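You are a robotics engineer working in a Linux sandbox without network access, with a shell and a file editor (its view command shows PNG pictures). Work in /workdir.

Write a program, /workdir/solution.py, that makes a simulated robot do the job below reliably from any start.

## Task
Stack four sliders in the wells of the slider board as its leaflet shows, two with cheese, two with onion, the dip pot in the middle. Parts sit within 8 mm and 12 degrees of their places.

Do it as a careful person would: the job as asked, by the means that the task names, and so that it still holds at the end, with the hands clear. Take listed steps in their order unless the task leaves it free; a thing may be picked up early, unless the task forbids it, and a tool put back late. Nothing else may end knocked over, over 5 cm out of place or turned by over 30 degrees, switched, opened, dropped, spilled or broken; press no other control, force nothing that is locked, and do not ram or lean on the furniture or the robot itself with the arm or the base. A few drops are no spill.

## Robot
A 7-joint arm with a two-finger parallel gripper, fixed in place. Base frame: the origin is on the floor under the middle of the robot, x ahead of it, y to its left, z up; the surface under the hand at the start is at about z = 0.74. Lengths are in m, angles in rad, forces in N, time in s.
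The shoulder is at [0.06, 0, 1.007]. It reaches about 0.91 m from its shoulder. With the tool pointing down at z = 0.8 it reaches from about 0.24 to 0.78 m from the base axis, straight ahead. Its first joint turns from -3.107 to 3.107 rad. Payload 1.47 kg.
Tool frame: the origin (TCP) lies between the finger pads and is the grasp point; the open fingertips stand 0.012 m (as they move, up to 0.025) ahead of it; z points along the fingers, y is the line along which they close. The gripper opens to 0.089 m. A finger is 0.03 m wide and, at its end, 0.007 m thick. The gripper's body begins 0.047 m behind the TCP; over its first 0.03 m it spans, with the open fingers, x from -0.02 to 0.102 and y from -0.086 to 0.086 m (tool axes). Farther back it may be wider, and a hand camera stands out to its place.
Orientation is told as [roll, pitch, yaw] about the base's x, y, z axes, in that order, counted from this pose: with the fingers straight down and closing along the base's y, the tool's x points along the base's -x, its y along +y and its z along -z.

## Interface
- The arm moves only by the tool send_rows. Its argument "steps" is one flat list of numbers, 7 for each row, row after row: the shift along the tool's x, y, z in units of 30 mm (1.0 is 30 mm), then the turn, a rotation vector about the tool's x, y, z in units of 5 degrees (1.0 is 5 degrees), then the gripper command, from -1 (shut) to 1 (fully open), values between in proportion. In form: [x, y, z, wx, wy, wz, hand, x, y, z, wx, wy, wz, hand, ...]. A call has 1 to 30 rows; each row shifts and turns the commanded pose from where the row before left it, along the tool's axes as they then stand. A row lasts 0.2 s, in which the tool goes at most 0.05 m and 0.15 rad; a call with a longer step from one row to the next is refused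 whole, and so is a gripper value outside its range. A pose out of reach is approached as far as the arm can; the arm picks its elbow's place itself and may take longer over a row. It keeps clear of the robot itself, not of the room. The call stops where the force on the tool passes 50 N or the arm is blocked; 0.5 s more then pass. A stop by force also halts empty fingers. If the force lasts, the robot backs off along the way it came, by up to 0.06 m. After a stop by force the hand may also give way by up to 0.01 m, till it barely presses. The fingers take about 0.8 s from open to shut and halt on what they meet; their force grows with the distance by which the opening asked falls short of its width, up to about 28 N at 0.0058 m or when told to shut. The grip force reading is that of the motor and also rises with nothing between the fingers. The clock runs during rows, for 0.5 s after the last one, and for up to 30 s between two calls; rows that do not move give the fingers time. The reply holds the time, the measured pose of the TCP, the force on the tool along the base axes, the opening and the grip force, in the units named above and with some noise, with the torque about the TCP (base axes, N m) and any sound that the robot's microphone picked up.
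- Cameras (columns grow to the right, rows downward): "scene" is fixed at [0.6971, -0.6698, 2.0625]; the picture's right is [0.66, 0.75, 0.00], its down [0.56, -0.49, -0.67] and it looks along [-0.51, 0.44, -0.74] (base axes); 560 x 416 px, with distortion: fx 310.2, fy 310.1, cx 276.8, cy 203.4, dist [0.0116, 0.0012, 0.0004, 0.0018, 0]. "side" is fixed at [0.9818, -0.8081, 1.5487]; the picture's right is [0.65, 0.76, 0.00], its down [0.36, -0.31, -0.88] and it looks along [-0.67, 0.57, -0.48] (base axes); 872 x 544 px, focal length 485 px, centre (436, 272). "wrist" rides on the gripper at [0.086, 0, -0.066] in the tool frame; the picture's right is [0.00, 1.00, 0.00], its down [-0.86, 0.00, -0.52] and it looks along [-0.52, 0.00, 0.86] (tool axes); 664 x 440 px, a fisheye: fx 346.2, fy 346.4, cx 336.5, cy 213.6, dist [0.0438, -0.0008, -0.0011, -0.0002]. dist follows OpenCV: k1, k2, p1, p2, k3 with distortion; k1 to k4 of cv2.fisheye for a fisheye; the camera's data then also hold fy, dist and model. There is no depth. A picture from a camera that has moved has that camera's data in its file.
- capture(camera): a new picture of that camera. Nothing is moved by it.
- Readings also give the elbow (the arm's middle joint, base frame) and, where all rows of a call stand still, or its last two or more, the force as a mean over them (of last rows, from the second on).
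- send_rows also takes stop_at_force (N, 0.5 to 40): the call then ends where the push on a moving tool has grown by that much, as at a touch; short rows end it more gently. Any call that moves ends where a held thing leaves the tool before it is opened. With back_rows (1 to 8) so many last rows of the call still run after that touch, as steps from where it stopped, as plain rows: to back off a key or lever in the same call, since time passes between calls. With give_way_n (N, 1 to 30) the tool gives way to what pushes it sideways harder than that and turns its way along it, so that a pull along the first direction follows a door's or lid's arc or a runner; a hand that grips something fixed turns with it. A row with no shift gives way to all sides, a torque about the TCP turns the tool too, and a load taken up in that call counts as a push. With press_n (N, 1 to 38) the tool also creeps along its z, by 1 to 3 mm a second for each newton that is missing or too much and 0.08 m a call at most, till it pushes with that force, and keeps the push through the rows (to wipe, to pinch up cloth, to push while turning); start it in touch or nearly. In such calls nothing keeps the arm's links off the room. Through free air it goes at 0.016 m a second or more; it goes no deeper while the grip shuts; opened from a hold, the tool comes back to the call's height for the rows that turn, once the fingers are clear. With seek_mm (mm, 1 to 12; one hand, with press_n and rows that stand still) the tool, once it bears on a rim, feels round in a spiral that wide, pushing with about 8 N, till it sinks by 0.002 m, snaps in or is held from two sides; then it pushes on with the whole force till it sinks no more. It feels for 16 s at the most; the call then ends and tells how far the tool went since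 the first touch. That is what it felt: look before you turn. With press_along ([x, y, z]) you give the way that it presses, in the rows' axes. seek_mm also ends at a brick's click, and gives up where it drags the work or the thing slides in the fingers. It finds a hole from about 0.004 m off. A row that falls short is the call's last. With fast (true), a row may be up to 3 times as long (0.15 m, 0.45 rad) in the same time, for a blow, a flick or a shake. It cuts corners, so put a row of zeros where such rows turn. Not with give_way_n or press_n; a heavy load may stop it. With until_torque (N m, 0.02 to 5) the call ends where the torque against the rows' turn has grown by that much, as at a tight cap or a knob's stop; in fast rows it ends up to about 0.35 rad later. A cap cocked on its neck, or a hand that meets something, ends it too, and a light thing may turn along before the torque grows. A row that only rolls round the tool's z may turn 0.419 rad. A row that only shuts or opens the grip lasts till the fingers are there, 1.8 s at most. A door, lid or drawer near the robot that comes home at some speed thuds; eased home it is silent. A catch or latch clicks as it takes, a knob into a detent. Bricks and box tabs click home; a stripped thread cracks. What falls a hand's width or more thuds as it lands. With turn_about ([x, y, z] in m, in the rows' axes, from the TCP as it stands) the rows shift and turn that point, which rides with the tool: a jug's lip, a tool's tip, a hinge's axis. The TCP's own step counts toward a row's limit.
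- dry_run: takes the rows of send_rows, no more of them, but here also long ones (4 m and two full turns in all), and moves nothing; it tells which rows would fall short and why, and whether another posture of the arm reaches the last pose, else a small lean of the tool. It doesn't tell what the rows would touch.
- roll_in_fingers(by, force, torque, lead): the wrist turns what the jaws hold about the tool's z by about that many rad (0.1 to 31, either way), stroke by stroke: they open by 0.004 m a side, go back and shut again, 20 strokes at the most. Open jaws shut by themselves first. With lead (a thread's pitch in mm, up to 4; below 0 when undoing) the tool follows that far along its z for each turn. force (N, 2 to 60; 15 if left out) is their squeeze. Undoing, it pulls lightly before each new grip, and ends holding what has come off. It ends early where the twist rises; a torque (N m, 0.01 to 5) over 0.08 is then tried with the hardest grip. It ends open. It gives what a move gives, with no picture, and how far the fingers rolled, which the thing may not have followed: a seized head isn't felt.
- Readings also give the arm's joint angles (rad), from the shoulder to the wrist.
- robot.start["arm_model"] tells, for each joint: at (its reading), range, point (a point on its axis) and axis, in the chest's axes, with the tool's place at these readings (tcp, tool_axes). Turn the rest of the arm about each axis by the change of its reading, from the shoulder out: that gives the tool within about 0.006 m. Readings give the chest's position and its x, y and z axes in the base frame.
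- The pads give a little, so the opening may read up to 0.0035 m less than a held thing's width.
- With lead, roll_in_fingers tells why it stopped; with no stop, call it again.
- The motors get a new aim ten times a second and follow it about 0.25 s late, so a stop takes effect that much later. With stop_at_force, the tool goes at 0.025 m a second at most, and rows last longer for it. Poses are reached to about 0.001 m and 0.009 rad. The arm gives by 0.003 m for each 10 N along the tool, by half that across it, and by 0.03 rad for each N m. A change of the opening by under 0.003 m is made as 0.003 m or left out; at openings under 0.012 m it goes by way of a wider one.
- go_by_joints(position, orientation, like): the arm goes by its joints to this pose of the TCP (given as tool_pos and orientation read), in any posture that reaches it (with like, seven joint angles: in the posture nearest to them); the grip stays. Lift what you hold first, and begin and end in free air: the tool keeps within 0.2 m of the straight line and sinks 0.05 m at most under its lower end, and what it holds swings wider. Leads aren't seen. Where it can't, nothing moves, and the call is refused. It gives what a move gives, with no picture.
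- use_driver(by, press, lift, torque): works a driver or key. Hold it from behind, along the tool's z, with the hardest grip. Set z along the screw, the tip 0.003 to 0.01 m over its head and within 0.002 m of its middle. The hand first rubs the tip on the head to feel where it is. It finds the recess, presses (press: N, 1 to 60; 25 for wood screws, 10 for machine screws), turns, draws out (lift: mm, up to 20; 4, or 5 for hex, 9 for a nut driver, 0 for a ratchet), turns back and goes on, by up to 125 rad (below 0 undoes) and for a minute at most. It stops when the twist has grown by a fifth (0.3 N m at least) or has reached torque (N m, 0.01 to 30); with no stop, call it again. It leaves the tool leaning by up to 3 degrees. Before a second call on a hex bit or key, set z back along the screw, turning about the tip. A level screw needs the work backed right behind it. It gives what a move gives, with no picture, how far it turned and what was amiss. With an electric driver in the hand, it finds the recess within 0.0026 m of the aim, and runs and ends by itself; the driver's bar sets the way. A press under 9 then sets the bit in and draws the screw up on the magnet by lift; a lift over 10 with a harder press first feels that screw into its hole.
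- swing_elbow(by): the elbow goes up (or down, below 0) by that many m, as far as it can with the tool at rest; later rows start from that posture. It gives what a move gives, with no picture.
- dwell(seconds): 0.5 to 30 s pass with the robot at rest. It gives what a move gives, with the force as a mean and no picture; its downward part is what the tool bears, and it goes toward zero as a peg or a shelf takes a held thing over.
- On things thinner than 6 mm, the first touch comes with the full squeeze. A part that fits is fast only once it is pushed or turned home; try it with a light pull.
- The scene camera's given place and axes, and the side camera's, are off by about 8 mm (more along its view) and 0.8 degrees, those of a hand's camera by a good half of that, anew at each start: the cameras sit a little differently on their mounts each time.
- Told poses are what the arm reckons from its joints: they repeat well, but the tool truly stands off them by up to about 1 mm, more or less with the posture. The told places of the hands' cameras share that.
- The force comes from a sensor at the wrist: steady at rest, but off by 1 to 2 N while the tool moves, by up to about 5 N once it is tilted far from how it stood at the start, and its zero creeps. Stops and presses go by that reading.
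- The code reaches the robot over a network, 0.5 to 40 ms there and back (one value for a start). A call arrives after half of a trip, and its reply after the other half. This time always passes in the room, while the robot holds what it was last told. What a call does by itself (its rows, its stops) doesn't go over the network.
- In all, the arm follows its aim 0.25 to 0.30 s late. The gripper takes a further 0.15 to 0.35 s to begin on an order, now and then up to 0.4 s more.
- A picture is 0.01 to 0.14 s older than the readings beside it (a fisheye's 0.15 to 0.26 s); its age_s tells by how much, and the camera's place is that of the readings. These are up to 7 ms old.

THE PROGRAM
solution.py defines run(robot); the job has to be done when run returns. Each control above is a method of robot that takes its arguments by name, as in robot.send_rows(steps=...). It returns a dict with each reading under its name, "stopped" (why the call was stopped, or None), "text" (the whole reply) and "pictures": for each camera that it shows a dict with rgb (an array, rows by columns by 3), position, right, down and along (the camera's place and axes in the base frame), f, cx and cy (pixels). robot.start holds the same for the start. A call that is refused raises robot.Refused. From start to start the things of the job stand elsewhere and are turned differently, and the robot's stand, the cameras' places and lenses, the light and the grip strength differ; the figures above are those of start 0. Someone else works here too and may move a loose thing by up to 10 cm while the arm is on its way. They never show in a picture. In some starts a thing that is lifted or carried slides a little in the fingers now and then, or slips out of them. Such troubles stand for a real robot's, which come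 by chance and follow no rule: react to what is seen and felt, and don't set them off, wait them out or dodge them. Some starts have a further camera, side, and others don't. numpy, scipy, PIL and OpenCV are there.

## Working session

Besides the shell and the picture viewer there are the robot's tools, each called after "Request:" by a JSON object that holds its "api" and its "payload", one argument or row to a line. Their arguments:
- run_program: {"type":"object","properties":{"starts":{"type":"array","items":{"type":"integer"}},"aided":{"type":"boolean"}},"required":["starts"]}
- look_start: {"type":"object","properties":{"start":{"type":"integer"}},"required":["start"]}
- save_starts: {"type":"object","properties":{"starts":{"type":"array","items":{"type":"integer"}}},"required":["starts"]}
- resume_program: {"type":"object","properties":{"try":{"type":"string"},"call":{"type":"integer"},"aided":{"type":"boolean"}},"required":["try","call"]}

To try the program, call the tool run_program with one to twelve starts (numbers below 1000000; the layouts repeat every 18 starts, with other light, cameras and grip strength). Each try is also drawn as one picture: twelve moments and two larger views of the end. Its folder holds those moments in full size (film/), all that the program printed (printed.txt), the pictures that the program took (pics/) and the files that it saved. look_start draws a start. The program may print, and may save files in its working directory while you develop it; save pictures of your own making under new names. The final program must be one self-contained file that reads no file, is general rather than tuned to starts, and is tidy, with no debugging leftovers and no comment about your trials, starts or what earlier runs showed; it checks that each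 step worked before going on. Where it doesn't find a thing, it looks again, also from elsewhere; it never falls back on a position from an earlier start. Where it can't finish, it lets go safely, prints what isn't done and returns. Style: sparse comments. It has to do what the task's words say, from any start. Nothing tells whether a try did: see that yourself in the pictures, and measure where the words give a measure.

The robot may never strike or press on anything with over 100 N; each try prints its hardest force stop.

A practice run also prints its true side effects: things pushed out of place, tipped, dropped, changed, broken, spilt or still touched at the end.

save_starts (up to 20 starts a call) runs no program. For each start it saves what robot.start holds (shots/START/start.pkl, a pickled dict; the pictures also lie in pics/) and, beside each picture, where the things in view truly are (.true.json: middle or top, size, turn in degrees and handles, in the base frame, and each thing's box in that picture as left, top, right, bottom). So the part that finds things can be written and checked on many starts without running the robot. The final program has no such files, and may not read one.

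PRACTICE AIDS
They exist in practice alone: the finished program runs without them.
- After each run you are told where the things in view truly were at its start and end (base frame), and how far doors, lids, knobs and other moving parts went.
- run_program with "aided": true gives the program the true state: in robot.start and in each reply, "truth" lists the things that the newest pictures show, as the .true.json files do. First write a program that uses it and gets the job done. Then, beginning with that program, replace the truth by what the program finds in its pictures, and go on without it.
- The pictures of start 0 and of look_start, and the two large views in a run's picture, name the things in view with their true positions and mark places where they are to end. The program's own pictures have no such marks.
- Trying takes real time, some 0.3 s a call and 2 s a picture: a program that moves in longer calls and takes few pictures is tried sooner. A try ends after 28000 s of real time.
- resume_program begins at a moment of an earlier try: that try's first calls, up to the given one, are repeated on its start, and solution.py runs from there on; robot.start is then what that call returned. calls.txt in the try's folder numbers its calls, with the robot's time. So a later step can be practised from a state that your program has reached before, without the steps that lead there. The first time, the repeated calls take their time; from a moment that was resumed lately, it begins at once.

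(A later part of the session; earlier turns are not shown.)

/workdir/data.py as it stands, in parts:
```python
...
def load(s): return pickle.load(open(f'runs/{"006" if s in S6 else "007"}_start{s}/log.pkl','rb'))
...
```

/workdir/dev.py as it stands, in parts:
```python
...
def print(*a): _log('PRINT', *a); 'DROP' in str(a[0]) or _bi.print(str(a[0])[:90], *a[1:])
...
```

Request:
{"api": "run_program", "payload": {
  "starts": [234,235,236,237,238,239,240,241,242],
  "aided": false
}}

```text
start 234: the program ran to its end; ended at 610 s after 449 calls; force stops 0; side effects: none; picture: runs/061_start234/film.png
truly, at the start (base frame, m): slider board middle [0.455, 0.466, 0.748], turned -46.0 degrees; dip pot middle [0.524, 0.59, 0.755], turned -137.0 degrees; bun base middle [0.215, 0.48, 0.752], turned 138.0 degrees; grilled patty middle [0.417, 0.209, 0.751], turned 136.0 degrees; cheese square middle [0.477, 0.151, 0.751], turned -44.0 degrees; bun top middle [0.167, 0.568, 0.756], turned -107.0 degrees; bun base middle [0.271, 0.542, 0.752], turned -152.0 degrees; grilled patty middle [0.475, 0.269, 0.751], turned 171.0 degrees; cheese square middle [0.535, 0.21, 0.751], turned -38.0 degrees; bun top middle [0.247, 0.383, 0.752], turned 52.0 degrees; bun base middle [0.326, 0.604, 0.752], turned -82.0 degrees; grilled patty middle [0.344, 0.345, 0.747], turned -94.0 degrees; onion slice middle [0.593, 0.269, 0.752], turned -32.0 degrees; bun top middle [0.263, 0.66, 0.756], turned -122.0 degrees; bun base middle [0.381, 0.665, 0.752], turned -12.0 degrees; grilled patty middle [0.597, 0.381, 0.751], turned -51.0 degrees
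truly, at the end (base frame, m): slider board middle [0.455, 0.467, 0.748], turned -46.0 degrees; dip pot middle [0.456, 0.467, 0.767], turned -145.0 degrees; bun base middle [0.381, 0.467, 0.76], turned 110.0 degrees; grilled patty middle [0.381, 0.467, 0.775], turned 149.0 degrees; cheese square middle [0.453, 0.394, 0.784], turned -46.0 degrees; bun top middle [0.382, 0.467, 0.799], turned -143.0 degrees; bun base middle [0.454, 0.394, 0.76], turned -176.0 degrees; grilled patty middle [0.529, 0.466, 0.775], turned -177.0 degrees; cheese square middle [0.381, 0.468, 0.784], turned -45.0 degrees; bun top middle [0.528, 0.465, 0.801], turned 33.0 degrees; bun base middle [0.529, 0.466, 0.76], turned -88.0 degrees; grilled patty middle [0.454, 0.393, 0.775], turned -100.0 degrees; onion slice middle [0.529, 0.467, 0.785], turned -14.0 degrees; bun top middle [0.454, 0.394, 0.799], turned -150.0 degrees; bun base middle [0.456, 0.54, 0.76], turned -25.0 degrees; grilled patty middle [0.456, 0.54, 0.775], turned -12.0 degrees
Trying again: the patty is no longer where it was seen.
Done: four sliders and the dip pot are on the board.

start 235: the program ran to its end; ended at 600 s after 436 calls; force stops 0; side effects: none; picture: runs/061_start235/film.png
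truly, at the start (base frame, m): slider board middle [0.261, 0.573, 0.748], turned -55.0 degrees; dip pot middle [0.128, 0.49, 0.755], turned -146.0 degrees; bun base middle [0.021, 0.586, 0.752], turned 133.0 degrees; grilled patty middle [0.235, 0.329, 0.751], turned -66.0 degrees; cheese square middle [0.307, 0.269, 0.751], turned -46.0 degrees; bun top middle [-0.036, 0.647, 0.756], turned 133.0 degrees; bun base middle [0.082, 0.643, 0.752], turned -157.0 degrees; grilled patty middle [0.309, 0.387, 0.751], turned 169.0 degrees; cheese square middle [0.367, 0.327, 0.751], turned -40.0 degrees; bun top middle [0.024, 0.704, 0.756], turned -177.0 degrees; bun base middle [0.142, 0.7, 0.752], turned -87.0 degrees; grilled patty middle [0.369, 0.445, 0.751], turned -156.0 degrees; onion slice middle [0.427, 0.384, 0.752], turned -34.0 degrees; bun top middle [0.085, 0.761, 0.756], turned -127.0 degrees; bun base middle [0.203, 0.757, 0.752], turned -17.0 degrees; grilled patty middle [0.363, 0.224, 0.747], turned -139.0 degrees
truly, at the end (base frame, m): slider board middle [0.261, 0.573, 0.748], turned -55.0 degrees; dip pot middle [0.261, 0.573, 0.767], turned 167.0 degrees; bun base middle [0.189, 0.586, 0.76], turned 74.0 degrees; grilled patty middle [0.334, 0.56, 0.775], turned -92.0 degrees; cheese square middle [0.249, 0.501, 0.784], turned -55.0 degrees; bun top middle [0.189, 0.586, 0.799], turned 69.0 degrees; bun base middle [0.248, 0.501, 0.76], turned 150.0 degrees; grilled patty middle [0.273, 0.645, 0.775], turned 147.0 degrees; cheese square middle [0.19, 0.585, 0.784], turned -55.0 degrees; bun top middle [0.248, 0.501, 0.799], turned 130.0 degrees; grilled patty middle [0.188, 0.587, 0.775], turned -177.0 degrees; onion slice middle [0.334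, 0.56, 0.785], turned -45.0 degrees; bun top middle [0.274, 0.646, 0.801], turned -180.0 degrees; bun base middle [0.333, 0.56, 0.76], turned -61.0 degrees; grilled patty middle [0.249, 0.502, 0.775], turned -113.0 degrees; onion slice middle [0.275, 0.646, 0.785], turned -32.0 degrees
Done: four sliders and the dip pot are on the board.

start 236: the program ran to its end; ended at 656 s after 476 calls; force stops 0; side effects: none; picture: runs/061_start236/film.png
truly, at the start (base frame, m): slider board middle [0.377, 0.546, 0.748], turned -45.0 degrees; dip pot middle [0.23, 0.405, 0.755], turned 24.0 degrees; bun base middle [0.112, 0.516, 0.752], turned 135.0 degrees; grilled patty middle [0.257, 0.316, 0.747], turned -12.0 degrees; cheese square middle [0.428, 0.26, 0.751], turned -49.0 degrees; bun top middle [0.053, 0.575, 0.756], turned 135.0 degrees; bun base middle [0.169, 0.452, 0.748], turned -127.0 degrees; grilled patty middle [0.436, 0.378, 0.751], turned 166.0 degrees; cheese square middle [0.491, 0.315, 0.751], turned -43.0 degrees; bun top middle [0.111, 0.634, 0.756], turned -175.0 degrees; bun base middle [0.229, 0.634, 0.752], turned -85.0 degrees; grilled patty middle [0.498, 0.432, 0.751], turned -159.0 degrees; onion slice middle [0.553, 0.369, 0.752], turned -37.0 degrees; bun top middle [0.169, 0.693, 0.756], turned -125.0 degrees; bun base middle [0.287, 0.693, 0.752], turned -15.0 degrees; grilled patty middle [0.561, 0.487, 0.751], turned -124.0 degrees
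truly, at the end (base frame, m): slider board middle [0.378, 0.546, 0.748], turned -45.0 degrees; dip pot middle [0.377, 0.546, 0.767], turned -26.0 degrees; bun base middle [0.305, 0.547, 0.76], turned 96.0 degrees; grilled patty middle [0.451, 0.545, 0.775], turned -25.0 degrees; cheese square middle [0.377, 0.473, 0.784], turned -45.0 degrees; bun top middle [0.304, 0.546, 0.799], turned 89.0 degrees; bun base middle [0.378, 0.473, 0.76], turned -158.0 degrees; grilled patty middle [0.304, 0.547, 0.775], turned 166.0 degrees; cheese square middle [0.304, 0.547, 0.784], turned -45.0 degrees; bun top middle [0.379, 0.62, 0.801], turned 145.0 degrees; bun base middle [0.379, 0.62, 0.76], turned -115.0 degrees; grilled patty middle [0.377, 0.619, 0.775], turned -158.0 degrees; onion slice middle [0.453, 0.547, 0.785], turned -29.0 degrees; bun top middle [0.378, 0.473, 0.799], turned -161.0 degrees; bun base middle [0.451, 0.547, 0.76], turned -49.0 degrees; grilled patty middle [0.377, 0.472, 0.775], turned -124.0 degrees
Trying again: the dip pot slipped out of the fingers.
Done: four sliders and the dip pot are on the board.

start 237: the program ran to its end; ended at 619 s after 463 calls; force stops 0; side effects: none; picture: runs/061_start237/film.png
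truly, at the start (base frame, m): slider board middle [0.332, 0.435, 0.748], turned -141.0 degrees; dip pot middle [0.157, 0.32, 0.755], turned -54.0 degrees; bun base middle [0.066, 0.419, 0.752], turned 133.0 degrees; grilled patty middle [0.512, 0.164, 0.747], turned 137.0 degrees; cheese square middle [0.379, 0.138, 0.751], turned -45.0 degrees; bun top middle [0.009, 0.48, 0.756], turned 133.0 degrees; bun base middle [0.127, 0.475, 0.752], turned -157.0 degrees; grilled patty middle [0.32, 0.192, 0.751], turned 143.0 degrees; cheese square middle [0.437, 0.197, 0.751], turned -39.0 degrees; bun top middle [0.07, 0.537, 0.756], turned -177.0 degrees; bun base middle [0.188, 0.531, 0.752], turned -87.0 degrees; grilled patty middle [0.253, 0.288, 0.747], turned -115.0 degrees; onion slice middle [0.496, 0.256, 0.752], turned -33.0 degrees; bun top middle [0.13, 0.593, 0.756], turned -127.0 degrees; bun base middle [0.248, 0.588, 0.752], turned -17.0 degrees; grilled patty middle [0.431, 0.3, 0.751], turned -53.0 degrees
truly, at the end (base frame, m): slider board middle [0.332, 0.435, 0.748], turned -141.0 degrees; dip pot middle [0.332, 0.436, 0.767], turned -88.0 degrees; bun base middle [0.259, 0.444, 0.76], turned 83.0 degrees; grilled patty middle [0.323, 0.365, 0.775], turned 157.0 degrees; cheese square middle [0.325, 0.363, 0.784], turned -52.0 degrees; bun top middle [0.259, 0.444, 0.799], turned 59.0 degrees; bun base middle [0.339, 0.51, 0.76], turned 160.0 degrees; grilled patty middle [0.259, 0.443, 0.775], turned 146.0 degrees; cheese square middle [0.259, 0.443, 0.784], turned -52.0 degrees; bun top middle [0.339, 0.51, 0.801], turned 133.0 degrees; bun base middle [0.325, 0.363, 0.76], turned -125.0 degrees; grilled patty middle [0.405, 0.428,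 0.775], turned -132.0 degrees; onion slice middle [0.406, 0.43, 0.785], turned -24.0 degrees; bun top middle [0.325, 0.362, 0.799], turned -172.0 degrees; bun base middle [0.405, 0.429, 0.76], turned -50.0 degrees; grilled patty middle [0.339, 0.508, 0.775], turned -38.0 degrees
Trying again: the bun top slipped out of the fingers.
Done: four sliders and the dip pot are on the board.

start 238: the program ran to its end; ended at 603 s after 434 calls; force stops 0; side effects: none; picture: runs/061_start238/film.png
truly, at the start (base frame, m): slider board middle [0.257, 0.51, 0.748], turned -53.0 degrees; dip pot middle [0.09, 0.418, 0.755], turned 88.0 degrees; bun base middle [0.059, 0.539, 0.752], turned 135.0 degrees; grilled patty middle [0.302, 0.319, 0.751], turned 131.0 degrees; cheese square middle [0.357, 0.256, 0.751], turned -49.0 degrees; bun top middle [-0.001, 0.598, 0.756], turned 135.0 degrees; bun base middle [0.117, 0.598, 0.752], turned -155.0 degrees; grilled patty middle [0.387, 0.64, 0.747], turned 146.0 degrees; cheese square middle [0.419, 0.31, 0.751], turned -43.0 degrees; bun top middle [0.057, 0.657, 0.756], turned -175.0 degrees; bun base middle [0.176, 0.657, 0.752], turned -85.0 degrees; grilled patty middle [0.426, 0.428, 0.751], turned -159.0 degrees; onion slice middle [0.482, 0.365, 0.752], turned -37.0 degrees; bun top middle [0.116, 0.716, 0.756], turned -125.0 degrees; bun base middle [0.234, 0.716, 0.752], turned -15.0 degrees; grilled patty middle [0.489, 0.483, 0.751], turned -124.0 degrees
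truly, at the end (base frame, m): slider board middle [0.257, 0.51, 0.748], turned -53.0 degrees; dip pot middle [0.257, 0.511, 0.767], turned 39.0 degrees; bun base middle [0.184, 0.521, 0.76], turned 82.0 degrees; grilled patty middle [0.184, 0.522, 0.775], turned 116.0 degrees; cheese square middle [0.247, 0.438, 0.784], turned -53.0 degrees; bun top middle [0.184, 0.521, 0.799], turned 76.0 degrees; bun base middle [0.247, 0.439, 0.76], turned 158.0 degrees; grilled patty middle [0.33, 0.5, 0.775], turned 97.0 degrees; cheese square middle [0.185, 0.521, 0.784], turned -54.0 degrees; bun top middle [0.247, 0.438, 0.799], turned 132.0 degrees; bun base middle [0.33, 0.501, 0.76], turned -128.0 degrees; grilled patty middle [0.246, 0.437, 0.775], turned -164.0 degrees; onion slice middle [0.268, 0.584, 0.785], turned -41.0 degrees; bun top middle [0.33, 0.5, 0.801], turned -174.0 degrees; bun base middle [0.267, 0.583, 0.76], turned -69.0 degrees; grilled patty middle [0.267, 0.582, 0.775], turned -128.0 degrees
Done: four sliders and the dip pot are on the board.

start 239: the program ran to its end; ended at 621 s after 465 calls; force stops 0; side effects: none; picture: runs/061_start239/film.png
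truly, at the start (base frame, m): slider board middle [0.371, 0.467, 0.748], turned -53.0 degrees; dip pot middle [0.286, 0.296, 0.755], turned 9.0 degrees; bun base middle [0.128, 0.462, 0.752], turned 134.0 degrees; grilled patty middle [0.356, 0.226, 0.751], turned 134.0 degrees; cheese square middle [0.414, 0.165, 0.751], turned -46.0 degrees; bun top middle [0.07, 0.522, 0.756], turned 134.0 degrees; bun base middle [0.194, 0.381, 0.748], turned -86.0 degrees; grilled patty middle [0.416, 0.283, 0.751], turned 169.0 degrees; cheese square middle [0.474, 0.222, 0.751], turned -40.0 degrees; bun top middle [0.129, 0.58, 0.756], turned -176.0 degrees; bun base middle [0.205, 0.536, 0.752], turned 44.0 degrees; grilled patty middle [0.476, 0.34, 0.751], turned -156.0 degrees; onion slice middle [0.534, 0.28, 0.752], turned -34.0 degrees; bun top middle [0.189, 0.637, 0.756], turned -126.0 degrees; bun base middle [0.307, 0.634, 0.752], turned -16.0 degrees; grilled patty middle [0.536, 0.398, 0.751], turned -121.0 degrees
truly, at the end (base frame, m): slider board middle [0.371, 0.467, 0.748], turned -53.0 degrees; dip pot middle [0.371, 0.466, 0.767], turned -7.0 degrees; bun base middle [0.299, 0.476, 0.76], turned 90.0 degrees; grilled patty middle [0.361, 0.394, 0.775], turned 134.0 degrees; cheese square middle [0.361, 0.394, 0.784], turned -143.0 degrees; bun top middle [0.298, 0.477, 0.799], turned 82.0 degrees; bun base middle [0.361, 0.394, 0.76], turned -119.0 degrees; grilled patty middle [0.444, 0.456, 0.775], turned 163.0 degrees; cheese square middle [0.298, 0.478, 0.784], turned -53.0 degrees; bun top middle [0.361, 0.393, 0.799], turned 138.0 degrees; bun base middle [0.382, 0.54, 0.76], turned 5.0 degrees; grilled patty middle [0.299, 0.477, 0.775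], turned -158.0 degrees; onion slice middle [0.445, 0.457, 0.785], turned -23.0 degrees; bun top middle [0.381, 0.539, 0.801], turned -172.0 degrees; bun base middle [0.444, 0.457, 0.76], turned -55.0 degrees; grilled patty middle [0.38, 0.539, 0.775], turned -124.0 degrees
Trying again: the cheese slipped out of the fingers.
Done: four sliders and the dip pot are on the board.

start 240: the program ran to its end; ended at 589 s after 435 calls; force stops 0; side effects: none; picture: runs/061_start240/film.png
truly, at the start (base frame, m): slider board middle [0.344, 0.529, 0.748], turned -56.0 degrees; dip pot middle [0.215, 0.383, 0.755], turned -48.0 degrees; bun base middle [0.174, 0.469, 0.748], turned -16.0 degrees; grilled patty middle [0.284, 0.346, 0.747], turned 12.0 degrees; cheese square middle [0.449, 0.251, 0.751], turned -43.0 degrees; bun top middle [0.043, 0.582, 0.756], turned 135.0 degrees; bun base middle [0.161, 0.58, 0.752], turned -155.0 degrees; grilled patty middle [0.445, 0.369, 0.751], turned 172.0 degrees; cheese square middle [0.506, 0.311, 0.751], turned -37.0 degrees; bun top middle [0.103, 0.64, 0.756], turned -175.0 degrees; bun base middle [0.416, 0.669, 0.748], turned 132.0 degrees; grilled patty middle [0.502, 0.429, 0.751], turned -153.0 degrees; onion slice middle [0.563, 0.372, 0.752], turned -31.0 degrees; bun top middle [0.162, 0.698, 0.756], turned -125.0 degrees; bun base middle [0.28, 0.696, 0.752], turned -15.0 degrees; grilled patty middle [0.558, 0.49, 0.751], turned -118.0 degrees
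truly, at the end (base frame, m): slider board middle [0.344, 0.529, 0.748], turned -56.0 degrees; dip pot middle [0.344, 0.529, 0.767], turned -82.0 degrees; bun base middle [0.33, 0.457, 0.76], turned -63.0 degrees; grilled patty middle [0.271, 0.543, 0.775], turned -11.0 degrees; cheese square middle [0.33, 0.458, 0.784], turned -55.0 degrees; bun top middle [0.272, 0.543, 0.799], turned 77.0 degrees; bun base middle [0.272, 0.544, 0.76], turned 159.0 degrees; grilled patty middle [0.331, 0.458, 0.775], turned 162.0 degrees; cheese square middle [0.272, 0.543, 0.784], turned -56.0 degrees; bun top middle [0.331, 0.458, 0.799], turned 133.0 degrees; bun base middle [0.416, 0.516, 0.76], turned 89.0 degrees; grilled patty middle [0.357, 0.602, 0.775], turned -163.0 degrees; onion slice middle [0.358, 0.602, 0.785], turned -33.0 degrees; bun top middle [0.358, 0.602, 0.801], turned -173.0 degrees; bun base middle [0.358, 0.602, 0.76], turned -61.0 degrees; grilled patty middle [0.415, 0.515, 0.775], turned -121.0 degrees
Done: four sliders and the dip pot are on the board.

start 241: the program ran to its end; ended at 606 s after 448 calls; force stops 0; side effects: none; picture: runs/061_start241/film.png
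truly, at the start (base frame, m): slider board middle [0.373, 0.5, 0.748], turned -52.0 degrees; dip pot middle [0.289, 0.373, 0.755], turned 162.0 degrees; bun base middle [0.136, 0.493, 0.752], turned 135.0 degrees; grilled patty middle [0.181, 0.401, 0.747], turned -174.0 degrees; cheese square middle [0.43, 0.167, 0.751], turned -44.0 degrees; bun top middle [0.076, 0.552, 0.756], turned 135.0 degrees; bun base middle [0.194, 0.552, 0.752], turned -155.0 degrees; grilled patty middle [0.269, 0.28, 0.747], turned -144.0 degrees; cheese square middle [0.487, 0.227, 0.751], turned -38.0 degrees; bun top middle [0.135, 0.611, 0.756], turned -175.0 degrees; bun base middle [0.253, 0.611, 0.752], turned -85.0 degrees; grilled patty middle [0.353, 0.224, 0.751], turned -167.0 degrees; onion slice middle [0.544, 0.287, 0.752], turned -32.0 degrees; bun top middle [0.193, 0.67, 0.756], turned -125.0 degrees; bun base middle [0.311, 0.67, 0.752], turned -15.0 degrees; grilled patty middle [0.482, 0.358, 0.751], turned 168.0 degrees
truly, at the end (base frame, m): slider board middle [0.373, 0.5, 0.748], turned -52.0 degrees; dip pot middle [0.374, 0.5, 0.767], turned 143.0 degrees; bun base middle [0.301, 0.509, 0.76], turned 93.0 degrees; grilled patty middle [0.365, 0.428, 0.775], turned 150.0 degrees; cheese square middle [0.365, 0.428, 0.784], turned -52.0 degrees; bun top middle [0.301, 0.508, 0.799], turned 85.0 degrees; bun base middle [0.364, 0.428, 0.76], turned 167.0 degrees; grilled patty middle [0.447, 0.491, 0.775], turned -159.0 degrees; cheese square middle [0.301, 0.509, 0.784], turned -51.0 degrees; bun top middle [0.365, 0.427, 0.799], turned 141.0 degrees; bun base middle [0.383, 0.573, 0.76], turned -142.0 degrees; grilled patty middle [0.301, 0.509,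 0.775], turned -165.0 degrees; onion slice middle [0.447, 0.492, 0.785], turned -24.0 degrees; bun top middle [0.382, 0.573, 0.801], turned -165.0 degrees; bun base middle [0.447, 0.491, 0.76], turned -54.0 degrees; grilled patty middle [0.382, 0.574, 0.775], turned 166.0 degrees
Trying again: the bun base is no longer where it was seen.
Done: four sliders and the dip pot are on the board.

start 242: the program ran to its end; ended at 613 s after 454 calls; force stops 0; side effects: none; picture: runs/061_start242/film.png
truly, at the start (base frame, m): slider board middle [0.282, 0.598, 0.748], turned -47.0 degrees; dip pot middle [0.191, 0.501, 0.755], turned 54.0 degrees; bun base middle [0.014, 0.562, 0.752], turned 136.0 degrees; grilled patty middle [0.249, 0.339, 0.751], turned 135.0 degrees; cheese square middle [0.308, 0.28, 0.751], turned -45.0 degrees; bun top middle [-0.047, 0.621, 0.756], turned 136.0 degrees; bun base middle [0.071, 0.621, 0.752], turned -154.0 degrees; grilled patty middle [0.307, 0.398, 0.751], turned 170.0 degrees; cheese square middle [0.367, 0.338, 0.751], turned -39.0 degrees; bun top middle [0.011, 0.68, 0.756], turned -174.0 degrees; bun base middle [0.129, 0.681, 0.752], turned -84.0 degrees; grilled patty middle [0.353, 0.224, 0.747], turned 38.0 degrees; onion slice middle [0.425, 0.397, 0.752], turned -33.0 degrees; bun top middle [0.115, 0.471, 0.752], turned 154.0 degrees; bun base middle [0.187, 0.74, 0.752], turned -14.0 degrees; grilled patty middle [0.425, 0.515, 0.751], turned -120.0 degrees
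truly, at the end (base frame, m): slider board middle [0.282, 0.598, 0.748], turned -47.0 degrees; dip pot middle [0.282, 0.598, 0.767], turned 22.0 degrees; bun base middle [0.209, 0.602, 0.76], turned 84.0 degrees; grilled patty middle [0.356, 0.595, 0.775], turned 117.0 degrees; cheese square middle [0.28, 0.525, 0.784], turned -47.0 degrees; bun top middle [0.285, 0.672, 0.801], turned 79.0 degrees; bun base middle [0.28, 0.526, 0.76], turned 160.0 degrees; grilled patty middle [0.285, 0.672, 0.775], turned 155.0 degrees; cheese square middle [0.21, 0.601, 0.784], turned -47.0 degrees; bun top middle [0.281, 0.525, 0.799], turned 134.0 degrees; bun base middle [0.285, 0.671, 0.76], turned -121.0 degrees; grilled patty middle [0.279, 0.524, 0.775], turned 36.0 degrees; onion slice middle [0.357, 0.596, 0.785], turned -37.0 degrees; bun top middle [0.355, 0.596, 0.801], turned 114.0 degrees; bun base middle [0.356, 0.596, 0.76], turned -52.0 degrees; grilled patty middle [0.207, 0.601, 0.775], turned -125.0 degrees
Trying again: the bun base is no longer where it was seen.
Done: four sliders and the dip pot are on the board.
```

```bash
cd /workdir && cat chk.py; ls runs/060_start225 runs/060_start225/film; cat runs/060_start225/printed.txt | head
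```

```text
# summary of runs from their traces
import sys,re,numpy as np
for run in sys.argv[1:]:
    L=open(f'runs/{run}/trace.txt').read().split('\n'); g=lambda k:[l for l in L if k in l]
    sq={}
    kind=None
    for l in L:
        m=re.search(r'PICK (\w+)',l)
        if m: kind=m[1]
        m=re.search(r'GRIPPED (\S+) (\S+)',l)
        if m: sq.setdefault(kind,[]).append(float(m[2]))
    gaps=[float(l.split()[-1]) for l in g('PLAN')]; tilts=[float(l.split()[5]) for l in g('PLAN')]
    fi=[i for i,l in enumerate(L) if 'CALIB' in l]; st=sum('STOCK' in l for l in L[:fi[0]]) if fi else 0
    print(run,'stock',st,'pics',len(g(' PIC ')),'picks',len(g('PICK')),'holds',len(g('HOLD1')),'notsit',len(g('NOTSIT')),'none',len(g('follow None')),'unwind',len(g('UNWIND')),'gap %.1f tilt %.0f'%(min(gaps),max(tilts)),' '.join('%s %.1f-%.1f'%(k,min(v),max(v)) for k,v in sq.items()))
runs/060_start225:
calls.txt
film
film.png
pics
printed.txt
solution.py

runs/060_start225/film:
00_0s.png
01_17s.png
02_54s.png
03_89s.png
04_116s.png
05_147s.png
06_185s.png
07_234s.png
08_290s.png
09_405s.png
10_499s.png
11_589s.png
Done: four sliders and the dip pot are on the board.
```

```bash
cd /workdir && cat > end1.py <<'E'
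import numpy as np
D='''225 451,493,132|450,494 377,498 448,420 448,420,-49 377,499 455,567 378,498 378,499,-48 455,567 447,420 524,489 525,490 446,420 525,490 455,567
226 311,562,-52|311,563 303,490 303,490 303,489,-52 239,571 238,572 238,571 238,572,-51 319,636 384,554 384,554 385,555 303,490 319,636 318,635
227 366,451,-48|366,451 293,455 363,377 363,377,-48 293,455 363,378 293,454 292,455,-48 361,378 371,525 439,448 440,449 440,448 440,448 369,523
228 308,556,-47|307,557 380,553 381,554 305,483,-48 381,554 305,484 234,559 233,559,-47 305,483 234,560 310,630 311,631 235,560 310,631 304,483
229 354,450,-48|354,450 281,455 351,377 351,378,-48 281,455 359,526 427,447 281,456,-48 427,448 351,378 281,455 428,448 350,378 428,447 358,525
230 428,526,-43|428,527 355,523 355,523 432,453,-42 355,523 426,600 432,453 355,524,-43 426,600 432,454 501,529 503,531 432,454 502,530 426,600
231 458,561,-46|459,561 386,563 384,564 457,487,-47 385,563 461,635 457,488 385,563,-46 461,635 458,488 532,559 533,559 458,487 533,560 461,634
232 419,430,-41|418,431 346,426 414,503 424,357,-42 414,504 414,504 492,435 347,426,-41 424,357 424,358 346,427 494,437 346,426 492,436 423,357
233 287,528,-47|287,528 285,455 360,525 284,455,-47 214,530 213,531 213,530 214,531,-47 285,455 361,526 290,601 362,526 361,526 290,602 284,454
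234 455,467,-46|456,467 381,467 381,467 453,394,-46 382,467 454,394 529,466 381,468,-45 528,465 529,466 454,393 529,467 454,394 456,540 456,540
235 261,573,-55|261,573 189,586 334,560 249,501,-55 189,586 248,501 273,645 190,585,-55 248,501 188,587 334,560 274,646 333,560 249,502 275,646
236 378,546,-45|377,546 305,547 451,545 377,473,-45 304,546 378,473 304,547 304,547,-45 379,620 379,620 377,619 453,547 378,473 451,547 377,472
237 332,435,-141|332,436 259,444 323,365 325,363,-52 259,444 339,510 259,443 259,443,-52 339,510 325,363 405,428 406,430 325,362 405,429 339,508
238 257,510,-53|257,511 184,521 184,522 247,438,-53 184,521 247,439 330,500 185,521,-54 247,438 330,501 246,437 268,584 330,500 267,583 267,582
239 371,467,-53|371,466 299,476 361,394 361,394,-143 298,477 361,394 444,456 298,478,-53 361,393 382,540 299,477 445,457 381,539 444,457 380,539
240 344,529,-56|344,529 330,457 271,543 330,458,-55 272,543 272,544 331,458 272,543,-56 331,458 416,516 357,602 358,602 358,602 358,602 415,515
241 373,500,-52|374,500 301,509 365,428 365,428,-52 301,508 364,428 447,491 301,509,-51 365,427 383,573 301,509 447,492 382,573 447,491 382,574
242 282,598,-47|282,598 209,602 356,595 280,525,-47 285,672 280,526 285,672 210,601,-47 281,525 285,671 279,524 357,596 355,596 356,596 207,601'''
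for l in D.split('\n'):
    h,ps=l.split('|'); n,b=h.split(); bx,by,a=map(float,b.split(',')); c,s=np.cos(np.radians(a)),np.sin(np.radians(a))
    W=np.array([[0,0]]+[[52*(i*c-j*s),52*(i*s+j*c)] for i in(1,-1) for j in(1,-1)])+[bx,by]
    P=[list(map(float,p.split(','))) for p in ps.split()]
    print(n,'worst %.1f mm'%max(np.linalg.norm(W-p[:2],axis=1).min() for p in P),'cheese %d deg'%max(abs((p[2]-a+45)%90-45) for p in P if len(p)>2),end='; ')
E
python end1.py; cat > end2.py <<'E'
import glob,cv2,numpy as np,sys
ims=[]
for r in [r for g in sys.argv[1:] for r in sorted(glob.glob('runs/'+g))]:
    fs=sorted(glob.glob(r+'/pics/*wrist.png'),key=lambda f:int(f.split('/')[-1].split('_')[0]))
    pair=[]
    def onion(f):
        x=cv2.imread(f)[50:380,170:500].astype(float); hsv=cv2.cvtColor(np.uint8(x),cv2.COLOR_BGR2HSV); return x,hsv
    import json
    last=json.load(open(fs[-1].replace('.png','.json')))['position']
    same=[f for f in fs if np.linalg.norm(np.subtract(json.load(open(f.replace('.png','.json')))['position'],last))<0.006]
    n=sum('Trying again: the bun top' in l for l in open(r+'/printed.txt'))
    for f in (same[-5-n],fs[-1]):
        im=cv2.resize(cv2.imread(f)[45:385,162:502],(220,220),interpolation=cv2.INTER_AREA); pair.append(im)
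    im=np.hstack(pair); cv2.putText(im,r[-3:],(200,14),0,0.5,(0,255,0),1); ims.append(im)
while len(ims)%3: ims.append(0*ims[0])
cv2.imwrite('v/end.png',np.vstack([np.hstack(ims[i:i+3]) for i in range(0,len(ims),3)]))
E
python end2.py '060*' '061*'
```

```text
225 worst 2.2 mm cheese 1 deg; 226 worst 2.2 mm cheese 1 deg; 227 worst 1.9 mm cheese 0 deg; 228 worst 1.6 mm cheese 1 deg; 229 worst 2.8 mm cheese 0 deg; 230 worst 2.9 mm cheese 1 deg; 231 worst 1.8 mm cheese 1 deg; 232 worst 2.5 mm cheese 1 deg; 233 worst 1.6 mm cheese 0 deg; 234 worst 1.4 mm cheese 1 deg; 235 worst 1.6 mm cheese 0 deg; 236 worst 1.8 mm cheese 0 deg; 237 worst 3.4 mm cheese 1 deg; 238 worst 1.8 mm cheese 1 deg; 239 worst 1.5 mm cheese 0 deg; 240 worst 1.6 mm cheese 1 deg; 241 worst 1.4 mm cheese 1 deg; 242 worst 1.6 mm cheese 0 deg; 
```

View /workdir/v/end.png

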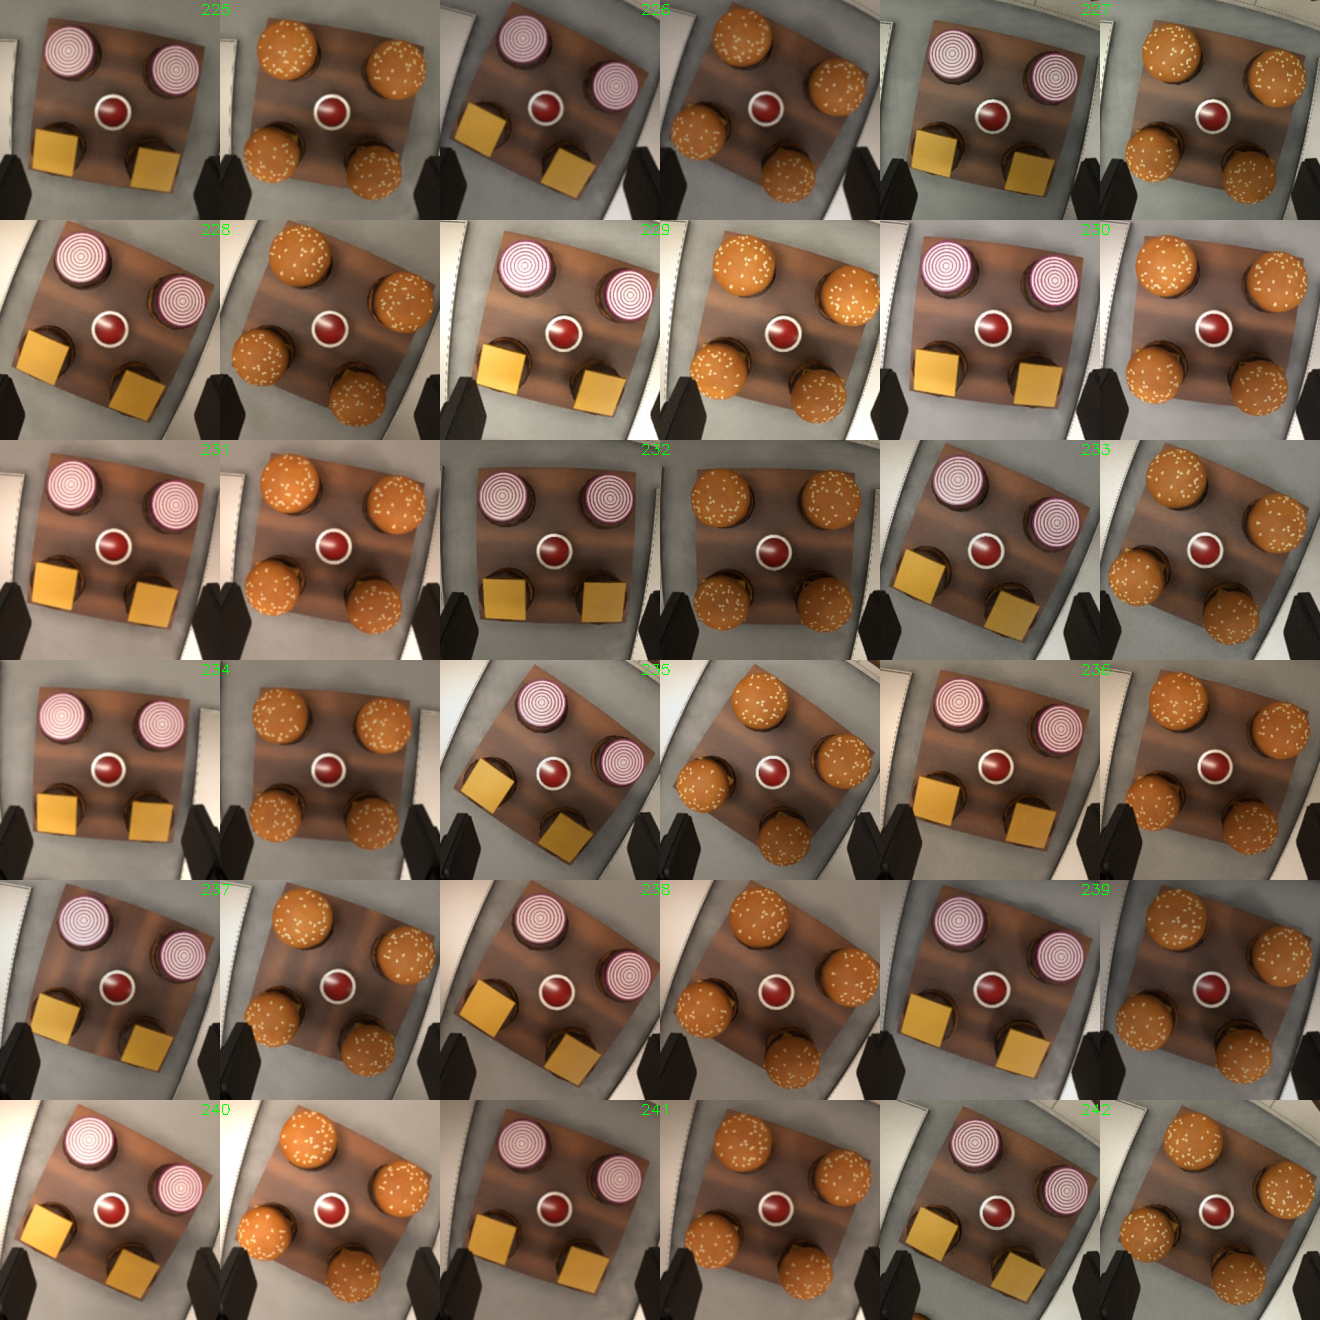

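View /workdir/runs/061_start237/film.png

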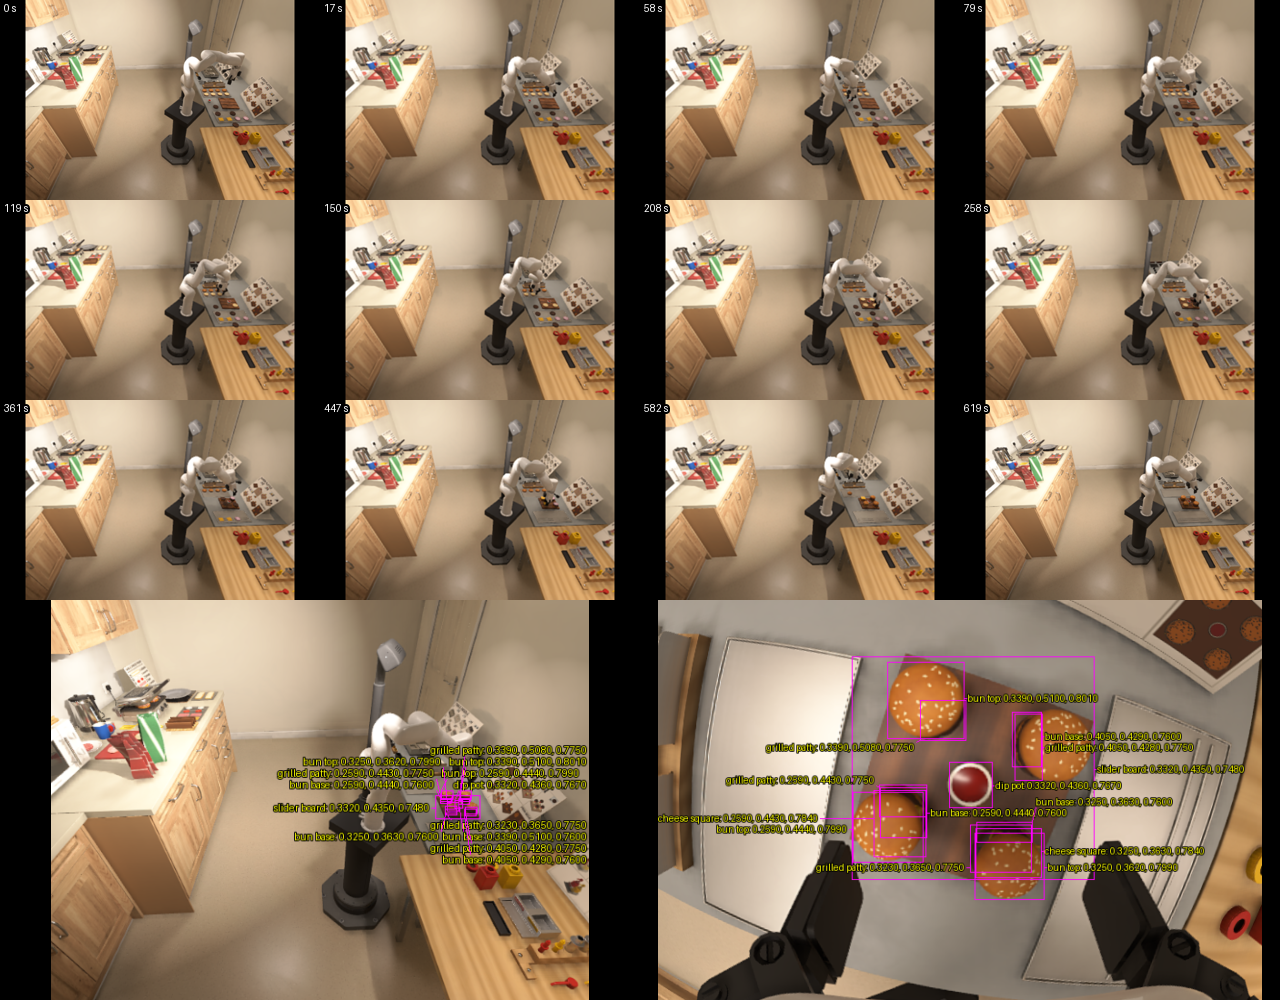

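```bash
cd /workdir && md5sum solution.py runs/060_start225/solution.py runs/061_start242/solution.py && cat runs/06[01]_*/printed.txt | sort | uniq -c && cp solution.py bak/solution_final.py
```

```text
368b412e962e4c30758cbbd1f8bbf0e8  solution.py
368b412e962e4c30758cbbd1f8bbf0e8  runs/060_start225/solution.py
368b412e962e4c30758cbbd1f8bbf0e8  runs/061_start242/solution.py
     18 Done: four sliders and the dip pot are on the board.
      4 Trying again: the bun base is no longer where it was seen.
      1 Trying again: the bun top is no longer where it was seen.
      2 Trying again: the bun top slipped out of the fingers.
      1 Trying again: the cheese slipped out of the fingers.
      1 Trying again: the dip pot slipped out of the fingers.
      1 Trying again: the patty is no longer where it was seen.
      1 Trying again: the patty slipped out of the fingers.
```

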